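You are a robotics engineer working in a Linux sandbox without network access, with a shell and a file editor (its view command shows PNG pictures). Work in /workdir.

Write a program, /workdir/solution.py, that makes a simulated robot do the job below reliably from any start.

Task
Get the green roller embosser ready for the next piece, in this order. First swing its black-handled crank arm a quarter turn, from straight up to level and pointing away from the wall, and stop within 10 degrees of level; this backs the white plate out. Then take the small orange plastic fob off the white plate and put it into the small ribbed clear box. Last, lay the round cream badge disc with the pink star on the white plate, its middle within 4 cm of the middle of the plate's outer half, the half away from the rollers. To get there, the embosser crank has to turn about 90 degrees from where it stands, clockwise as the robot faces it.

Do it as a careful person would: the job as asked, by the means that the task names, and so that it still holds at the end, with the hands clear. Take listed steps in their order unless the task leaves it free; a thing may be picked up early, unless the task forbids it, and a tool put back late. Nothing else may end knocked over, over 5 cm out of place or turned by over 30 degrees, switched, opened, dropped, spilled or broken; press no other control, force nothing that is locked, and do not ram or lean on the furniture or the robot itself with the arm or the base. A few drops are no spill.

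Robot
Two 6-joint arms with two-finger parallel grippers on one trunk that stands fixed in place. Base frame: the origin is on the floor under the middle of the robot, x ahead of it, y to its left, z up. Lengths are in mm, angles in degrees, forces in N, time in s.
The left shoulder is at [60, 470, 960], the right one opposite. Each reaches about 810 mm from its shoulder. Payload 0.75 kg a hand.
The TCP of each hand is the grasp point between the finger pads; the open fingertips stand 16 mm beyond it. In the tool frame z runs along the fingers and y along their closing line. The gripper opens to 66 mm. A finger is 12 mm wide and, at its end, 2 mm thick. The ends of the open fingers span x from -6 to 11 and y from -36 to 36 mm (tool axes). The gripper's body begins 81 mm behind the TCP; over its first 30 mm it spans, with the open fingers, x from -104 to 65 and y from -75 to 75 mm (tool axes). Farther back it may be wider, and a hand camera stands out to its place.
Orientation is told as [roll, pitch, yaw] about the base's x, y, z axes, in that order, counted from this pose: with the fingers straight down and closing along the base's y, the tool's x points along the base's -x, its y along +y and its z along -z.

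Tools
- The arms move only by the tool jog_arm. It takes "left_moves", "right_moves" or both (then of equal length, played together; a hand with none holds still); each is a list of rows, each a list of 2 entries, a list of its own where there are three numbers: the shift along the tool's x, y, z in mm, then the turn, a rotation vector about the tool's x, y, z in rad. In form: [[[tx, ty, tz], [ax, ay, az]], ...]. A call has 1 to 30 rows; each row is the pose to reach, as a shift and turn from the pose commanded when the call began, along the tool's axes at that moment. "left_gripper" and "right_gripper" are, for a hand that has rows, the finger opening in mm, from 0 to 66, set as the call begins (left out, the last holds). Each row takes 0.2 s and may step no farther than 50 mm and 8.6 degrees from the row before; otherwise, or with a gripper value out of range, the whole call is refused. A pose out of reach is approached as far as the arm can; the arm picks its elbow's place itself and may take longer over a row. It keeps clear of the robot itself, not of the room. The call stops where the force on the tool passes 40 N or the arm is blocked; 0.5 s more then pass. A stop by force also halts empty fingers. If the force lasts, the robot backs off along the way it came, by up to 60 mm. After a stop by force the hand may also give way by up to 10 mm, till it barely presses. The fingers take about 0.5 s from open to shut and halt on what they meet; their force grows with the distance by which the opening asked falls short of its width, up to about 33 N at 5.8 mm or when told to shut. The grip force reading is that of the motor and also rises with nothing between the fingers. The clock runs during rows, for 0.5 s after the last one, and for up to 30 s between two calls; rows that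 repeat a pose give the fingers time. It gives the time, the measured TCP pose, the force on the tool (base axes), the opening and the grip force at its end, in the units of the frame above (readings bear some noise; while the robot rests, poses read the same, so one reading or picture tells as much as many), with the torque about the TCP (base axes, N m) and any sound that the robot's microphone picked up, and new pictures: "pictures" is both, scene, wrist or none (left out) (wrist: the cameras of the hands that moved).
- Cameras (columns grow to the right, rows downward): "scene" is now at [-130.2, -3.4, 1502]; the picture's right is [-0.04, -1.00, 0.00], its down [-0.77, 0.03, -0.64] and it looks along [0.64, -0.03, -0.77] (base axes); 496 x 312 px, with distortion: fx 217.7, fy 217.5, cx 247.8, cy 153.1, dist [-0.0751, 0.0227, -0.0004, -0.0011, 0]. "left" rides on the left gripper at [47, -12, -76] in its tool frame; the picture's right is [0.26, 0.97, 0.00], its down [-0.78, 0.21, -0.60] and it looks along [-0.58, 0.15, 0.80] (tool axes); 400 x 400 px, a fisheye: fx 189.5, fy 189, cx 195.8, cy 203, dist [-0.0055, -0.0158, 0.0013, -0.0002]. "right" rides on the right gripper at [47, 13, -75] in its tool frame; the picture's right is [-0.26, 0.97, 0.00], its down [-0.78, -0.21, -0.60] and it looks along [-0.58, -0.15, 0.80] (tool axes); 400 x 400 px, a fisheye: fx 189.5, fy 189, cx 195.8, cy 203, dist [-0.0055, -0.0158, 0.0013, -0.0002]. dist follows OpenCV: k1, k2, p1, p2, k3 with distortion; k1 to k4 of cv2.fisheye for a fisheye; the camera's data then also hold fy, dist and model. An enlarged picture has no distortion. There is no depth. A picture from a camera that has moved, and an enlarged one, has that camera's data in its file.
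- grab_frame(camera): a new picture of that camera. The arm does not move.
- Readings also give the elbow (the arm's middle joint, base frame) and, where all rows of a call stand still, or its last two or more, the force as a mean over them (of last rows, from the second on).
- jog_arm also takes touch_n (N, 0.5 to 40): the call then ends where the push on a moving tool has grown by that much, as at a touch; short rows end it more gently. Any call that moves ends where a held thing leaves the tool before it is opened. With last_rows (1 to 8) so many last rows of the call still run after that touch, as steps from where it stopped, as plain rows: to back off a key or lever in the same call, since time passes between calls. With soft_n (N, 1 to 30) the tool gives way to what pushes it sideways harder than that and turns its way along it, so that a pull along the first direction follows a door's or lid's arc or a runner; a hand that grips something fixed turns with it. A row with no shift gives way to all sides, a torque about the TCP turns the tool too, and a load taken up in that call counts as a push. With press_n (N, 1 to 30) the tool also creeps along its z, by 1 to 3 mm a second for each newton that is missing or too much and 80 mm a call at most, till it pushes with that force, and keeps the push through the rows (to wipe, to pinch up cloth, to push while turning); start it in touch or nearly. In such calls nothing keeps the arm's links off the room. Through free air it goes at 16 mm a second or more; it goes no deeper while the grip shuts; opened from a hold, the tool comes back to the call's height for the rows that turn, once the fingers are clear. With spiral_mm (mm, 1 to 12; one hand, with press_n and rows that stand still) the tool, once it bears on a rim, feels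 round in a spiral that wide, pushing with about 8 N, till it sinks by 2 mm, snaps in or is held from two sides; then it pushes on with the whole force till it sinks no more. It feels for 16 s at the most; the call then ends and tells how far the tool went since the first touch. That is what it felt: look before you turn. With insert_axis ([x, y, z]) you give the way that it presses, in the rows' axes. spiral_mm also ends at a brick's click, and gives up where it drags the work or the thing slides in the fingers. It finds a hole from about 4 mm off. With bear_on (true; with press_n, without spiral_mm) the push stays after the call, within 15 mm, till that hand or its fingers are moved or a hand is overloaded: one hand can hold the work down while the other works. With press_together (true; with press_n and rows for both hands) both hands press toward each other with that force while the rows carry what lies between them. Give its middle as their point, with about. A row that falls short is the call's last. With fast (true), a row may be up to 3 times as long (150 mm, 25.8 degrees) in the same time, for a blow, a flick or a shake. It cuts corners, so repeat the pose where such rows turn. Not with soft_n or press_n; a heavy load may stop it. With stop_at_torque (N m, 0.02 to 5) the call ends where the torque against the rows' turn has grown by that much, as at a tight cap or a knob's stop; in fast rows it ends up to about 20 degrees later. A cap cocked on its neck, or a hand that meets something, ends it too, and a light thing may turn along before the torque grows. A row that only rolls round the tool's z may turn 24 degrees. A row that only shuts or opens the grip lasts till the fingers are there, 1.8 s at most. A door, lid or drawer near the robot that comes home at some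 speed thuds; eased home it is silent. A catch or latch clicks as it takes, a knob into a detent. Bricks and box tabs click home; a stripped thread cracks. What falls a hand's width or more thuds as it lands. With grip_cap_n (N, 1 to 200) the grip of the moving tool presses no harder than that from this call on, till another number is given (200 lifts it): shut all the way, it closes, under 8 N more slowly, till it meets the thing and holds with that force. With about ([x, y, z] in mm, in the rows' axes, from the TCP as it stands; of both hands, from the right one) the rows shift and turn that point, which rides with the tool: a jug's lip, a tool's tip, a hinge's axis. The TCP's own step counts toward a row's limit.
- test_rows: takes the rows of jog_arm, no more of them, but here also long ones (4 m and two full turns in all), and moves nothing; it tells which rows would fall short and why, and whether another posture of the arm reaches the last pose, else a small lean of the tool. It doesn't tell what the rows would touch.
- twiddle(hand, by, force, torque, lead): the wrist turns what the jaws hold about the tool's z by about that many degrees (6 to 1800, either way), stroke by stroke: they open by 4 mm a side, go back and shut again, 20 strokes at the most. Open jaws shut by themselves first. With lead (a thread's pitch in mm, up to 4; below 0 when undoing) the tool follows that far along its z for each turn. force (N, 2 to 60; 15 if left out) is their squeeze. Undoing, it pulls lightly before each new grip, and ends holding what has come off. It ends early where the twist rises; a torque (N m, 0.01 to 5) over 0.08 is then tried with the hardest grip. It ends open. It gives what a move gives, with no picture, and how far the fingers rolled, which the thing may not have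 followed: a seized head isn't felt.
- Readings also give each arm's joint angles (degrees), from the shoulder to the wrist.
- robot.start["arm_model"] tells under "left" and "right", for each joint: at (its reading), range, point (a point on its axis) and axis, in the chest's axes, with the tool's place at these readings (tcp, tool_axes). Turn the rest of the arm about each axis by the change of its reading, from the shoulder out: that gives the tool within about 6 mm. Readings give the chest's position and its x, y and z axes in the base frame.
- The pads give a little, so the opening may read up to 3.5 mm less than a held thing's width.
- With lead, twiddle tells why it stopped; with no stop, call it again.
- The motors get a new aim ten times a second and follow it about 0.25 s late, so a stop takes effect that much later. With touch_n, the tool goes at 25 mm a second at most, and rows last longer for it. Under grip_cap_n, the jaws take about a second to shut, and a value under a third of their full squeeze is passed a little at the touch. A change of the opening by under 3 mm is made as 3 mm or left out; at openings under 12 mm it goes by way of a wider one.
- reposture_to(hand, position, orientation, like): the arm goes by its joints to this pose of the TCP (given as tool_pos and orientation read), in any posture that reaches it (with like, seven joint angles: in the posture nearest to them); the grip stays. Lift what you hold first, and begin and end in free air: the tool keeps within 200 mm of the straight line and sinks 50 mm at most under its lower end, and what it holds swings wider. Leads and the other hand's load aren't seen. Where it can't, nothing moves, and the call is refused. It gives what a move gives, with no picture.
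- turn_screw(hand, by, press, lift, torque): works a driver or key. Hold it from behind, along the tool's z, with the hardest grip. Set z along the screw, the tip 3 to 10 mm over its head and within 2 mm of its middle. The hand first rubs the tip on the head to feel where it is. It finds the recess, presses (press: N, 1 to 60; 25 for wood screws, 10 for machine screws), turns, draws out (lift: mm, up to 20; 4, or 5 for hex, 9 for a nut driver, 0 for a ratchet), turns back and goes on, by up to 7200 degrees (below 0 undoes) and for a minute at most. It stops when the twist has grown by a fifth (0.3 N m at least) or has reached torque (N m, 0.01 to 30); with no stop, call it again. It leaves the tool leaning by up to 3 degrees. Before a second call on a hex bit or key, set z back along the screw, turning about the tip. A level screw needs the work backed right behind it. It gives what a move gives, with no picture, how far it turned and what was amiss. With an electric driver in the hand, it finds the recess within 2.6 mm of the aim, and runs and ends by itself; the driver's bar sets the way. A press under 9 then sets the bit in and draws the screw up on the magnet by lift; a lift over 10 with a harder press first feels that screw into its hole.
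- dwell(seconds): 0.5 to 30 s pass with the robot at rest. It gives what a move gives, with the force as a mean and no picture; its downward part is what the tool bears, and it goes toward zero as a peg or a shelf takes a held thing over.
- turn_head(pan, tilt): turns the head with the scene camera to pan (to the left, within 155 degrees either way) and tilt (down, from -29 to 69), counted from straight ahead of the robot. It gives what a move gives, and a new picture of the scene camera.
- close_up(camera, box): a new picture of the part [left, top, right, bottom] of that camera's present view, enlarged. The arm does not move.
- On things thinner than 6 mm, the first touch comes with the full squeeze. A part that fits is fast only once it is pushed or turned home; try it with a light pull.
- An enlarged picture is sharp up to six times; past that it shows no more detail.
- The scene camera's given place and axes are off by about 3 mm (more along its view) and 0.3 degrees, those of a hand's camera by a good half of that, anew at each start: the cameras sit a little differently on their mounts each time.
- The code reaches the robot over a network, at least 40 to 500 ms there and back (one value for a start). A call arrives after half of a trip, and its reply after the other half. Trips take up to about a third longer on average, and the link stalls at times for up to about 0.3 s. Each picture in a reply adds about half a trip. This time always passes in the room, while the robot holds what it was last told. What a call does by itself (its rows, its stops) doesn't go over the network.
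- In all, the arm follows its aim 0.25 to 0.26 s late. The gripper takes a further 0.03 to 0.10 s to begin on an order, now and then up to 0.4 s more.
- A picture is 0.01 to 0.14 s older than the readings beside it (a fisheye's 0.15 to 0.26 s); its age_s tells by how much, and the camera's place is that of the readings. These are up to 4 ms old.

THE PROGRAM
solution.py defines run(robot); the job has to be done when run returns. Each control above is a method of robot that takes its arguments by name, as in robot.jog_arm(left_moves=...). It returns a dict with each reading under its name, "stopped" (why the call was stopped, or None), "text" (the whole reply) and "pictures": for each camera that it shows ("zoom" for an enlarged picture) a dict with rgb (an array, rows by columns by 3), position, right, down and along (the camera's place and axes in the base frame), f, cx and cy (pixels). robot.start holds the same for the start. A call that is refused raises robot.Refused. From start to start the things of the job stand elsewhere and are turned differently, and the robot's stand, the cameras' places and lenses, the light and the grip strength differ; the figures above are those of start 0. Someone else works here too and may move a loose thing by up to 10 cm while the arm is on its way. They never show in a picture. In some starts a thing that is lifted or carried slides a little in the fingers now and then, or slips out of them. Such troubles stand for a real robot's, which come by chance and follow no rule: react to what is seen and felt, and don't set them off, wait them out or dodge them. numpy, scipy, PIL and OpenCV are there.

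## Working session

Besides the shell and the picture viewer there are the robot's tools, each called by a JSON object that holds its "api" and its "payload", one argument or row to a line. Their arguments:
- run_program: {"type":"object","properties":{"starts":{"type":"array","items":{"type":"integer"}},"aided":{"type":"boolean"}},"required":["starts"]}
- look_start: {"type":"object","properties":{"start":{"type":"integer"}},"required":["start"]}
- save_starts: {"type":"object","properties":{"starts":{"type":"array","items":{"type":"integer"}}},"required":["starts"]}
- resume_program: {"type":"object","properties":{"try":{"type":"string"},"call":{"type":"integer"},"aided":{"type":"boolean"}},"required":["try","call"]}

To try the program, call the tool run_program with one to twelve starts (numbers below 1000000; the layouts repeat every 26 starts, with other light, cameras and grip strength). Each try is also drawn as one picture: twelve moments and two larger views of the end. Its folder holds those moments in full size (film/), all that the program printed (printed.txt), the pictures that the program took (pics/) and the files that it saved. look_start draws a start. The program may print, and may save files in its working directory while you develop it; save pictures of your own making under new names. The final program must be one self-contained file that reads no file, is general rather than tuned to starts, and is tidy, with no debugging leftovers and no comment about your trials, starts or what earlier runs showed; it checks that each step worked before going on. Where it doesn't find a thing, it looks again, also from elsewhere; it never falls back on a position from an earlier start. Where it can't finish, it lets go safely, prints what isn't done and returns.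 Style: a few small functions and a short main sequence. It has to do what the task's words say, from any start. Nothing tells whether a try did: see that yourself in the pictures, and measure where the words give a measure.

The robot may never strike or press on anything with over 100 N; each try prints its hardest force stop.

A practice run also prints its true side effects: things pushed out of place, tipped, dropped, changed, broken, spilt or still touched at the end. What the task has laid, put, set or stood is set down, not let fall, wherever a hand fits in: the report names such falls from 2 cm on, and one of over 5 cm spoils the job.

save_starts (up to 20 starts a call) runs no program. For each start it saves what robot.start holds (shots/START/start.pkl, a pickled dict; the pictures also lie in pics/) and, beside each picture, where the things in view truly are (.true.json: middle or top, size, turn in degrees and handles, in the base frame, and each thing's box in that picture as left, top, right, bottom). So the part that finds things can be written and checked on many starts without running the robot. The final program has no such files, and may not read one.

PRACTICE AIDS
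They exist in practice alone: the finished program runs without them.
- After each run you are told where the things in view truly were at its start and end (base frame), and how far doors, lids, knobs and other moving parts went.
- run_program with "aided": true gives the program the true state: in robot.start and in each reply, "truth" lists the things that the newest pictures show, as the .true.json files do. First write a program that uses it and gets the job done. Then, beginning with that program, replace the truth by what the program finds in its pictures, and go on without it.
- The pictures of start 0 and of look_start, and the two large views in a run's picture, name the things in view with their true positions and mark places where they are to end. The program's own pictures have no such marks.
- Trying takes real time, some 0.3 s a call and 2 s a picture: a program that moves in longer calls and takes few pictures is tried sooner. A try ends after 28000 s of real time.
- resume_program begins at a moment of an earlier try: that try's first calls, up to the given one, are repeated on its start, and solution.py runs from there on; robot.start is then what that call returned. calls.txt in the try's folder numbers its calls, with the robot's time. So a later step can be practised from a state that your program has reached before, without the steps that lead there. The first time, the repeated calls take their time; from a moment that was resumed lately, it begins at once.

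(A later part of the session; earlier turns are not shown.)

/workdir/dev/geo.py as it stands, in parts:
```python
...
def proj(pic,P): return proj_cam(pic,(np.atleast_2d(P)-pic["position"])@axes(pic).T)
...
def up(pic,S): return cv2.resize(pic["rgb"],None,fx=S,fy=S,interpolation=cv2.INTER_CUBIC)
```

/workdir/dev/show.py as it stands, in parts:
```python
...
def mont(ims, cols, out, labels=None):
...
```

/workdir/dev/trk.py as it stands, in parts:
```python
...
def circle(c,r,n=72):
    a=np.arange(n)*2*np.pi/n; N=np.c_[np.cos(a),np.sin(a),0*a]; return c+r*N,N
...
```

```bash
cd /workdir; cat dev/e4.py; cat dev/geo.py; cat dev/show.py; cat dev/trk.py
```

```text
def rx(a): return Rot.from_euler("x", a, degrees=True).as_matrix()
def run(robot):
    L = Arm(robot, "left"); Rr = Arm(robot, "right")
    piv = np.array(truth(robot.start, "embosser crank")["pivot"]); o = np.array([piv[0] - 90, piv[1], 800])
    L.go([280, 360, 1160], tool(0))
    d = o + [0, -90, 30] - robot.start["pictures"]["scene"]["position"]
    r = robot.turn_head(pan=float(np.degrees(np.arctan2(d[1], d[0]))), tilt=float(np.degrees(np.arctan2(-d[2], np.hypot(d[0], d[1]))))); sc = r["pictures"]["scene"]
    LOG.append(dict(tag="scene", side="scene", pic=sc, truth=r["truth"]))
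    u = px(sc, o + np.array([[x, y, z] for x in (-170, 250) for y in (-400, 220) for z in (0, 100)]))
    r = robot.close_up(camera="scene", box=[int(v) for v in np.r_[u.min(0), u.max(0)]]); print(r["text"], list(r))
    LOG.append(dict(tag="zoom", side="zoom_scene", pic=r["pictures"]["zoom"], truth=r["truth"]))
    def snap(A, tag, p, R, **kw):
        r = A.go(o + p, R, tag=tag, pictures="scene", **kw); A.snap(tag); LOG[-1]["truth"] = r["truth"]
        print("      ", [(t["name"][:9], t["centre"]) for t in r["truth"] if t["name"][:3] in ("pre", "rib", "pri")])
    snap(L, "over", np.array([-40, -110, 300]), tool(-20))
    R = rx(-35) @ tool(0, 25)
    snap(L, "crank", [150, 0, 200] - 130 * R[:, 2], R)
    snap(L, "crank2", [150, 0, 200] - 65 * R[:, 2], R)
    snap(L, "over2", np.array([0, -130, 280]), tool(-90))
    snap(L, "fob", np.array([0, -135, 110]), tool(-90))
    lean = {200: 32, 250: 31 if piv[0] > 500 else 18, 300: 18 if piv[0] > 500 else 5, 350: 5}[int(piv[1])]
    snap(L, "box", np.array([50, -245, 140]), tool(-90, lean))
    snap(L, "box2", np.array([70, -275, 90]), tool(-90, lean))
    snap(L, "badge", np.array([-85, -260, 130]), tool(-60))
    snap(L, "badge2", np.array([-90, -270, 70]), tool(-60))
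    snap(L, "badge3", np.array([-90, -270, 35]), tool(-60))
    L.go(o + [-90, -200, 280], tool(-60)); L.go([280, 360, 1160], tool(0))
    if piv[1] < 260 and piv[0] < 500:
        snap(Rr, "rover", np.array([-30, -260, 260]), tool(60, 10))
        snap(Rr, "rfob", np.array([0, -140, 110]), tool(90, 18 if piv[1] < 210 else 32))
        snap(Rr, "rbox", np.array([70, -275, 100]), tool(90, 5))
    save(robot)
import numpy as np, cv2
from scipy.spatial.transform import Rotation as Rot
def axes(pic): return np.array([pic["right"], pic["down"], pic["along"]], float)
def proj_cam(pic, v):
    v=np.atleast_2d(v)
    m=pic.get("model")
    if m=="fisheye":
        r=np.hypot(v[:,0],v[:,1])+1e-9; th=np.arctan2(r,v[:,2]); k=pic["dist"]
        s=th*(1+k[0]*th**2+k[1]*th**4+k[2]*th**6+k[3]*th**8)/r
        xy=v[:,:2]*s[:,None]
    else:
        xy=v[:,:2]/v[:,2:]
        if m=="radial":
            k1,k2,p1,p2,k3=pic["dist"]; x,y=xy.T; r2=x*x+y*y; g=1+k1*r2+k2*r2**2+k3*r2**3
            xy=np.c_[x*g+2*p1*x*y+p2*(r2+2*x*x), y*g+p1*(r2+2*y*y)+2*p2*x*y]
    return xy*[pic["f"],pic.get("fy",pic["f"])]+[pic["cx"],pic["cy"]]
def proj(pic,P): return proj_cam(pic,(np.atleast_2d(P)-pic["position"])@axes(pic).T)
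def ray(pic,uv):
    uv=np.atleast_2d(uv).astype(float).reshape(-1,1,2)
    K=np.array([[pic["f"],0,pic["cx"]],[0,pic.get("fy",pic["f"]),pic["cy"]],[0,0,1]])
    m=pic.get("model")
    if m=="fisheye": xy=cv2.fisheye.undistortPoints(uv,K,np.array(pic["dist"],float))
    else: xy=cv2.undistortPoints(uv,K,np.array(pic["dist"],float) if m else None)
    return np.c_[xy.reshape(-1,2),np.ones(len(uv))]@axes(pic)
def back(pic,uv,z):
    d=ray(pic,uv); return pic["position"]+d*((z-pic["position"][2])/d[:,2])[:,None]
def box_edges(lo,hi):
    c=np.array([[x,y,z] for x in (lo[0],hi[0]) for y in (lo[1],hi[1]) for z in (lo[2],hi[2])],float)
    return [(c[i],c[j]) for i in range(8) for j in range(i) if bin(i^j).count('1')==1]
def draw(im,pic,edges,S,col=(255,0,0)):
    for a,b in edges:
        u=(proj(pic,np.linspace(a,b,20))+.5)*S-.5
        cv2.polylines(im,[np.round(u*16).astype(np.int32)],False,col,1,cv2.LINE_AA,4)
def up(pic,S): return cv2.resize(pic["rgb"],None,fx=S,fy=S,interpolation=cv2.INTER_CUBIC)
import pickle, sys, numpy as np, cv2
def mont(ims, cols, out, labels=None):
    h=max(i.shape[0] for i in ims); w=max(i.shape[1] for i in ims)
    rows=(len(ims)+cols-1)//cols
    M=np.zeros((rows*h,cols*w,3),np.uint8)
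    for k,i in enumerate(ims):
        i=np.ascontiguousarray(i).copy()
        if labels: cv2.putText(i,str(labels[k]),(4,16),0,0.55,(255,255,0),1,cv2.LINE_AA)
        M[k//cols*h:k//cols*h+i.shape[0],k%cols*w:k%cols*w+i.shape[1]]=i
    cv2.imwrite(out,M[...,::-1])
if __name__=='__main__':
    d=pickle.load(open(sys.argv[1]+'/log.pkl','rb'))
    e=[x for x in d['log'] if x['side']==sys.argv[2]]
    if len(sys.argv)>4: e=e[eval('slice(%s)'%sys.argv[4])]
    mont([x['pic']['rgb'] for x in e],int(sys.argv[3]),'dev/a.png',[x['tag'] for x in e])
import sys; sys.path.insert(0,'dev')
from geo import *
from scipy.ndimage import map_coordinates, gaussian_filter
from scipy.optimize import least_squares
def box_outline(lo,hi,r,eye,step=6):
    """silhouette points, and outward normals, of a rounded box"""
    lo=np.array(lo,float)+r; hi=np.array(hi,float)-r; P=[];N=[]
    for k in range(3):
        i,j=(k+1)%3,(k+2)%3
        n=int((hi[k]-lo[k])/step)
        if n<1: continue
        for si in (-1,1):
            for sj in (-1,1):
                p=np.zeros((n,3)); p[:,k]=np.linspace(lo[k],hi[k],n+2)[1:-1]; p[:,i]=hi[i] if si>0 else lo[i]; p[:,j]=hi[j] if sj>0 else lo[j]
                m=np.cross(np.eye(3)[k],p[0]-eye); m/=np.linalg.norm(m)
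                if m[i]*si<0: m=-m
                if m[j]*sj<0: continue
                P.append(p+r*m); N.append(np.tile(m,(n,1)))
    return np.vstack(P),np.vstack(N)
def hidden(P,eye,lo,hi):
    d=eye-P+1e-9; a=(np.array(lo)-P)/d; b=(np.array(hi)-P)/d
    return np.maximum(np.minimum(a,b).max(1),0)<np.minimum(np.maximum(a,b).min(1),1)
def circle(c,r,n=72):
    a=np.arange(n)*2*np.pi/n; N=np.c_[np.cos(a),np.sin(a),0*a]; return c+r*N,N
def moved(pic,x,about):
    R=Rot.from_rotvec(np.radians(x[3:6])).as_matrix(); q=dict(pic)
    q['position']=about+R@(pic['position']-about)+x[:3]
    for k in ('right','down','along'): q[k]=R@pic[k]
    return q
def search(pic,score,ok,P,N,reach,minc):
    u=proj(pic,P); n=proj(pic,P+0.3*N)-u; n/=np.linalg.norm(n,axis=1)[:,None]
    s=np.arange(-reach-1.5,reach+1.51,0.5)
    xy=u[:,None]+n[:,None]*s[None,:,None]
    v=map_coordinates(score,[xy[...,1],xy[...,0]],order=1)
    g=v[:,:-4]-v[:,4:]; s=s[2:-2]
    good=map_coordinates(ok.astype(np.float32),[xy[...,1],xy[...,0]],order=1)>0.99
    g=g*(good[:,:-4]&good[:,4:])
    k=g[:,1:-1].argmax(1)+1; i=np.arange(len(P))
    a,b,c=g[i,k-1],g[i,k],g[i,k+1]
    t=s[k]+0.5*np.clip(0.5*(a-c)/np.minimum(a-2*b+c,-1e-6),-1,1)
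    keep=(b>minc)&(a>0)&(c>0)&(b>=a)&(b>=c)
    return keep,u+n*t[:,None],n
```

```bash
cd /workdir; python3 dev/show.py runs/008_start0 left 4; python3 - <<'E'
import pickle
d=pickle.load(open('runs/008_start0/log.pkl','rb'))
for e in d['log']: print(e['tag'],e['side'],e['pic']['rgb'].shape,{k:v for k,v in e['pic'].items() if k in('f','cx','cy','model','age_s')})
import json
for t in d['truth']: print(t)
E
```

```text
scene scene (312, 496, 3) {'f': 217.7, 'cx': 247.8, 'cy': 153.1, 'model': 'radial', 'age_s': 0.046}
zoom zoom_scene (312, 496, 3) {'f': 494.6, 'cx': 241.0, 'cy': 153.5, 'age_s': 0.023}
over left (400, 400, 3) {'f': 189.5, 'cx': 195.8, 'cy': 203.0, 'model': 'fisheye', 'age_s': 0.192}
crank left (400, 400, 3) {'f': 189.5, 'cx': 195.8, 'cy': 203.0, 'model': 'fisheye', 'age_s': 0.194}
crank2 left (400, 400, 3) {'f': 189.5, 'cx': 195.8, 'cy': 203.0, 'model': 'fisheye', 'age_s': 0.203}
over2 left (400, 400, 3) {'f': 189.5, 'cx': 195.8, 'cy': 203.0, 'model': 'fisheye', 'age_s': 0.197}
fob left (400, 400, 3) {'f': 189.5, 'cx': 195.8, 'cy': 203.0, 'model': 'fisheye', 'age_s': 0.198}
box left (400, 400, 3) {'f': 189.5, 'cx': 195.8, 'cy': 203.0, 'model': 'fisheye', 'age_s': 0.198}
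box2 left (400, 400, 3) {'f': 189.5, 'cx': 195.8, 'cy': 203.0, 'model': 'fisheye', 'age_s': 0.207}
badge left (400, 400, 3) {'f': 189.5, 'cx': 195.8, 'cy': 203.0, 'model': 'fisheye', 'age_s': 0.188}
badge2 left (400, 400, 3) {'f': 189.5, 'cx': 195.8, 'cy': 203.0, 'model': 'fisheye', 'age_s': 0.198}
badge3 left (400, 400, 3) {'f': 189.5, 'cx': 195.8, 'cy': 203.0, 'model': 'fisheye', 'age_s': 0.197}
rover right (400, 400, 3) {'f': 189.5, 'cx': 195.8, 'cy': 203.0, 'model': 'fisheye', 'age_s': 0.174}
rfob right (400, 400, 3) {'f': 189.5, 'cx': 195.8, 'cy': 203.0, 'model': 'fisheye', 'age_s': 0.175}
rbox right (400, 400, 3) {'f': 189.5, 'cx': 195.8, 'cy': 203.0, 'model': 'fisheye', 'age_s': 0.175}
{'name': 'embosser crank', 'centre': [501.0, 250.0, 977.0], 'handles': [[525.0, 250.0, 1000.0]], 'moves': 'turns', 'axis': [-1.0, 0.0, 0.0], 'pivot': [460.0, 250.0, 925.0], 'now': 180.0, 'shut_open': [0.0, 720.0]}
{'name': 'prepaid fob', 'centre': [370.0, 145.0, 835.0], 'size': [42.0, 30.0, 9.0], 'yaw': -90.0, 'tilt': 0, 'foot_top_z': [831.0, 840.0]}
{'name': 'ribbed clear box', 'centre': [440.0, -25.0, 825.0], 'size': [85.0, 85.0, 50.0], 'yaw': -90.0, 'tilt': 0, 'foot_top_z': [800.0, 850.0]}
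{'name': 'printed badge front', 'centre': [280.0, -20.0, 802.0], 'size': [58.0, 58.0, 4.0], 'yaw': -90.0, 'tilt': 0, 'foot_top_z': [800.0, 804.0]}
{'name': 'embosser platen top', 'top': [370.0, 195.0, 831.0], 'size': [128.0, 160.0], 'yaw': 0.0}
{'name': 'embosser roller', 'centre': [370.0, 250.0, 853.0], 'moves': 'turns', 'axis': [1.0, 0.0, 0.0], 'pivot': [370.0, 250.0, 853.0], 'now': 143.2, 'shut_open': [0.0, 360.0]}
{'name': 'embosser platen', 'centre': [370.0, 195.0, 826.0], 'moves': 'slides', 'axis': [0.0, 1.0, 0.0], 'now': 55.0, 'shut_open': [0.0, 220.0]}
```

View /workdir/dev/a.png

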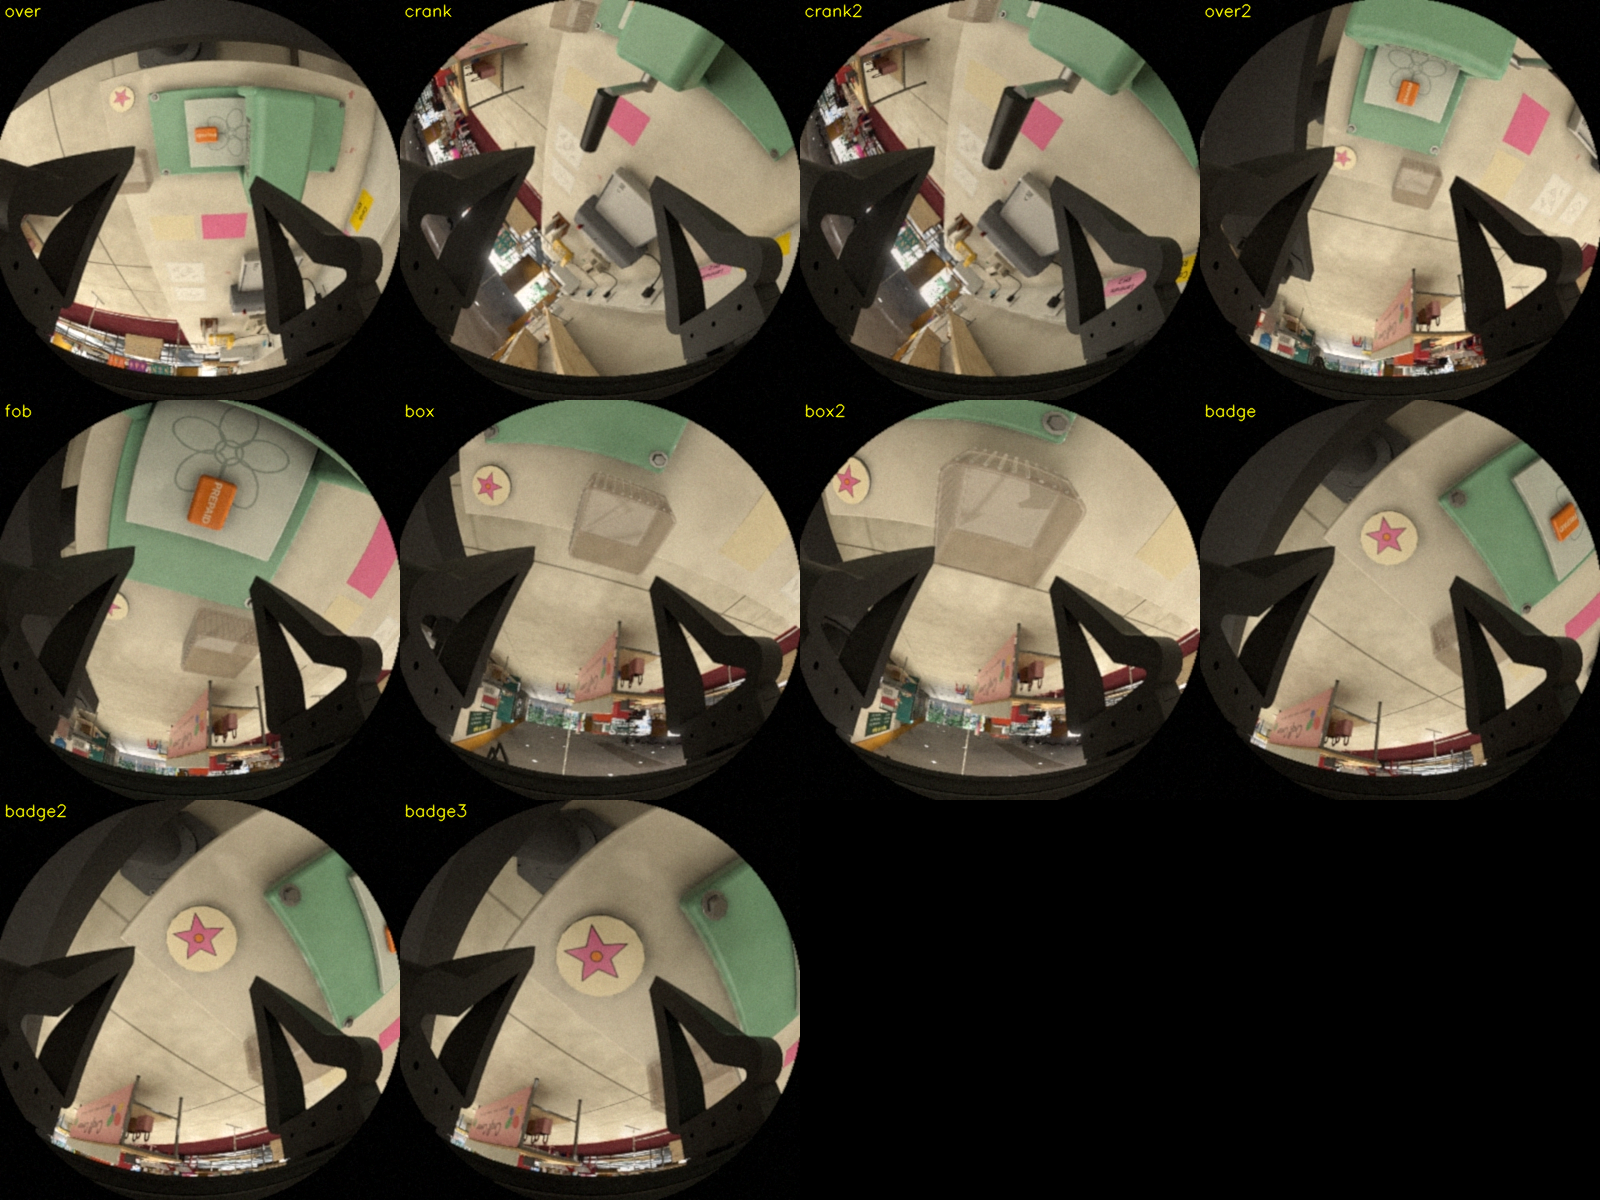

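```bash
cd /workdir; python3 - <<'E'
import pickle,sys; sys.path.insert(0,'dev')
from show import mont
ims=[];lab=[]
for s in (0,1,3,5,6,7,8,9,10,13):
    d=pickle.load(open(f'runs/008_start{s}/log.pkl','rb'))
    e=[x for x in d['log'] if x['tag']=='zoom'][0]; ims.append(e['pic']['rgb']); lab.append(s); print(e['pic']['rgb'].shape,e['pic']['f'])
mont(ims,3,'dev/a.png',lab)
E
```

```text
(312, 496, 3) 494.6
(312, 496, 3) 510.2
(312, 496, 3) 546.1
(312, 496, 3) 476.2
(312, 496, 3) 545.8
(312, 496, 3) 527.9
(312, 496, 3) 538.0
(312, 496, 3) 543.5
(312, 496, 3) 546.3
(312, 496, 3) 502.0
```

View /workdir/dev/a.png

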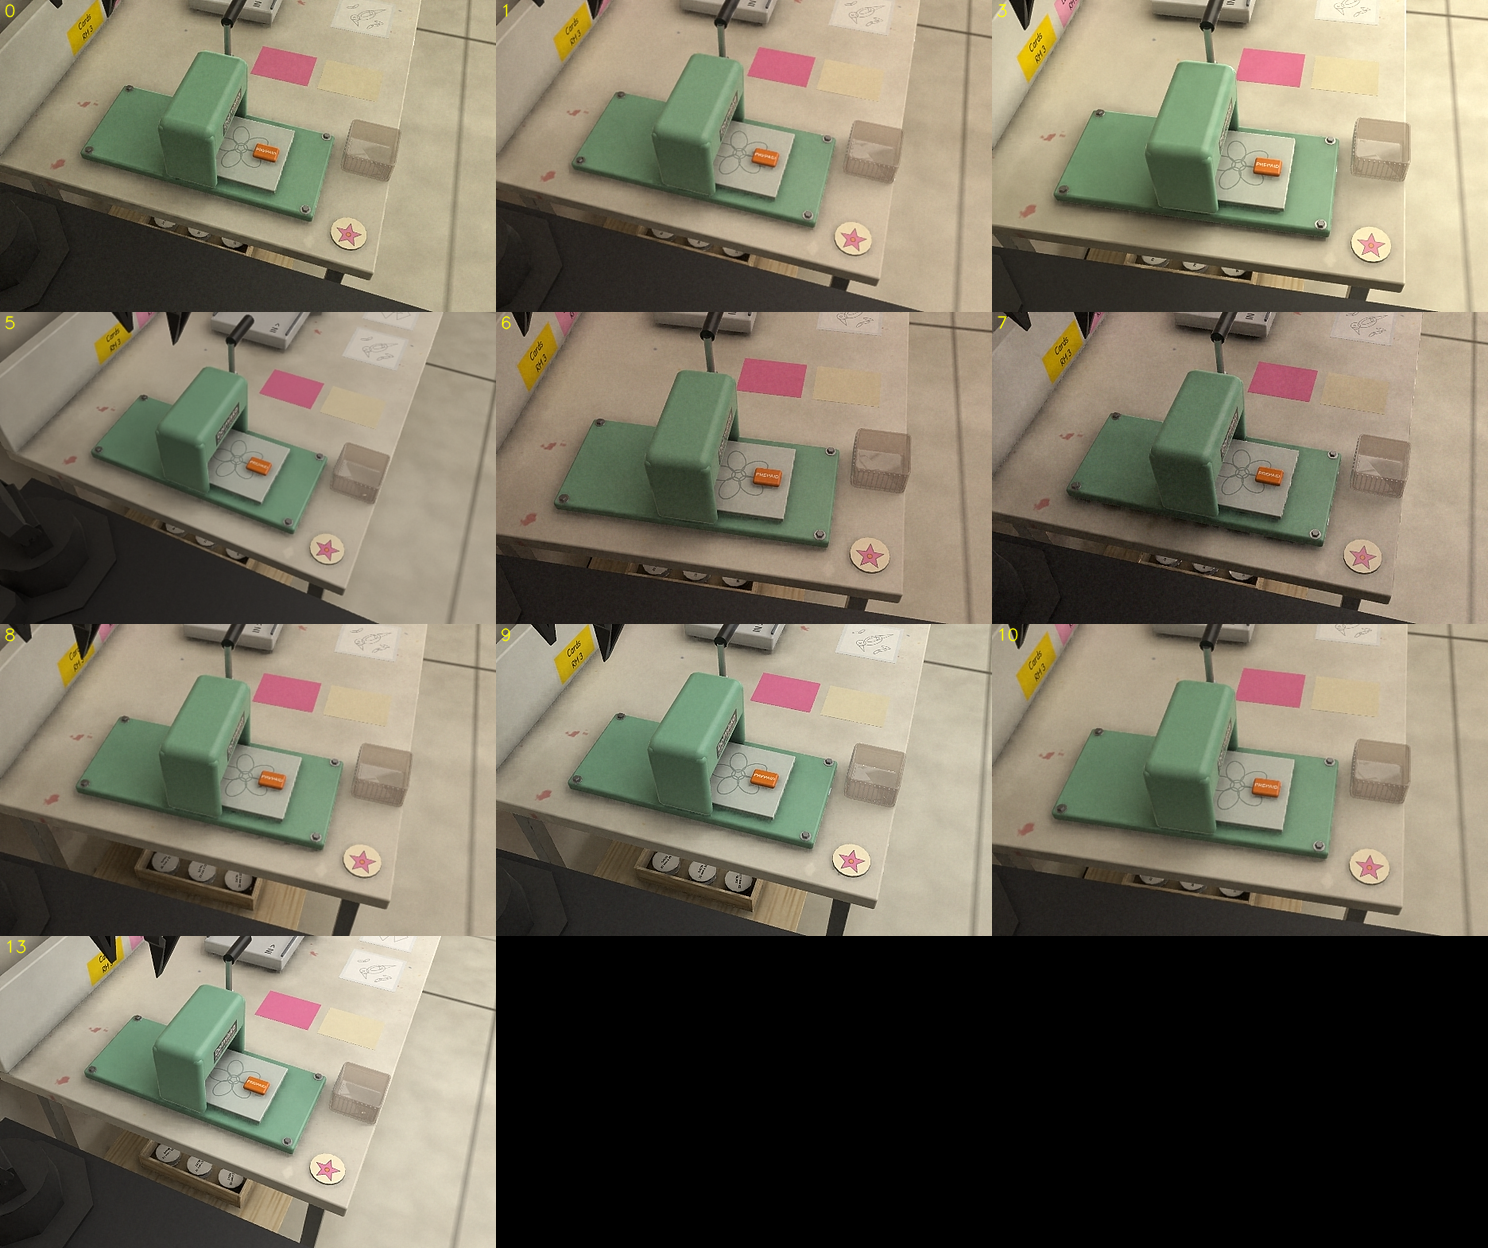

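```bash
cd /workdir; cat > dev/t5.py <<'E'
import pickle,sys,numpy as np,cv2; sys.path.insert(0,'dev')
from geo import *
from lib0 import rpy
from show import mont
ims=[];lab=[]
for s in (0,1,3,5,6,7,8,9,10,13):
    d=pickle.load(open(f'runs/008_start{s}/log.pkl','rb'))
    e=[x for x in d['log'] if x['tag']=='badge2'][0]; pic=e['pic']
    loc=e['R'].T@(pic['position']-e['p'])
    g=pic['rgb'].astype(float).sum(2)
    big=cv2.resize(g,None,fx=8,fy=8,interpolation=cv2.INTER_CUBIC)
    out=[]
    for (u,v),dirn in (((133,147),(0.6,-0.8)),((254,177),(-0.3,-0.95))):
        w=big[(v-12)*8:(v+12)*8,(u-12)*8:(u+12)*8]; th=(np.percentile(w,5)+np.percentile(w,70))/2
        yy,xx=np.nonzero(w<th); k=np.argmax(xx*dirn[0]+yy*dirn[1]); out+= [(xx[k]+.5)/8-.5+u-12,(yy[k]+.5)/8-.5+v-12]
    pr=proj(pic,e['p']+np.array([[2.7,-33,16],[2.7,33,16]])@e['R'].T)
    print(s,np.round(loc,1),e['w'],np.round(out,1),np.round(pr.ravel(),1),np.round(out-pr.ravel(),1),pic['f'],pic['cx'],pic['cy'])
    im=up(pic,4)
    for u in pr: cv2.circle(im,tuple(np.round((u+.5)*4-.5).astype(int).tolist()),2,(255,0,0),-1)
    ims.append(im[480:820,440:1120]); lab.append(s)
mont(ims[:6],2,'dev/a.png',lab)
E
python3 dev/t5.py
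```

```text
0 [ 46.1 -12.6 -74. ] 65.9 [134.2 146.2 256.2 175.6] [137.2 156.7 253.8 184.1] [ -3.  -10.5   2.4  -8.6] 189.5 195.8 203.0
1 [ 48.  -12.5 -73.9] 66.0 [139.8 146.8 255.6 175.9] [136.9 160.6 252.6 187.5] [  2.9 -13.8   2.9 -11.6] 189.5 195.8 203.0
3 [ 47.8 -13.2 -73.8] 66.0 [136.6 146.1 254.1 174.6] [137.5 160.8 253.2 187.9] [ -0.9 -14.7   0.8 -13.3] 189.5 195.8 203.0
5 [ 47.7 -11.8 -73.9] 66.0 [130.7 147.2 251.8 176.2] [135.2 159.7 251.3 186.6] [ -4.5 -12.5   0.5 -10.4] 189.5 195.8 203.0
6 [ 47.3 -11.9 -74.5] 65.9 [138.4 148.2 254.8 176.7] [135.7 158.4 251.4 185.3] [  2.7 -10.2   3.4  -8.6] 189.5 195.8 203.0
7 [ 47.9 -12.7 -73.7] 65.9 [136.9 148.3 255.6 177.2] [136.6 160.6 252.6 187.4] [  0.4 -12.3   3.  -10.2] 189.5 195.8 203.0
8 [ 46.7 -12.4 -74.5] 66.0 [141.8 146.1 256.8 174.4] [136.9 157.5 252.8 184.6] [  4.9 -11.4   4.  -10.1] 189.5 195.8 203.0
9 [ 47.1 -13.2 -73.5] 66.1 [136.8 143.7 254.2 172.6] [137.6 159.6 254.  186.8] [ -0.8 -15.9   0.2 -14.2] 189.5 195.8 203.0
10 [ 47.7 -11.7 -74. ] 65.9 [139.8 145.6 257.8 174.7] [135.1 159.3 251.1 186.3] [  4.7 -13.8   6.7 -11.6] 189.5 195.8 203.0
13 [ 46.7 -12.2 -74.1] 66.0 [138.7 146.7 252.9 174.6] [136.3 158.1 252.6 185.1] [  2.4 -11.4   0.4 -10.5] 189.5 195.8 203.0
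```

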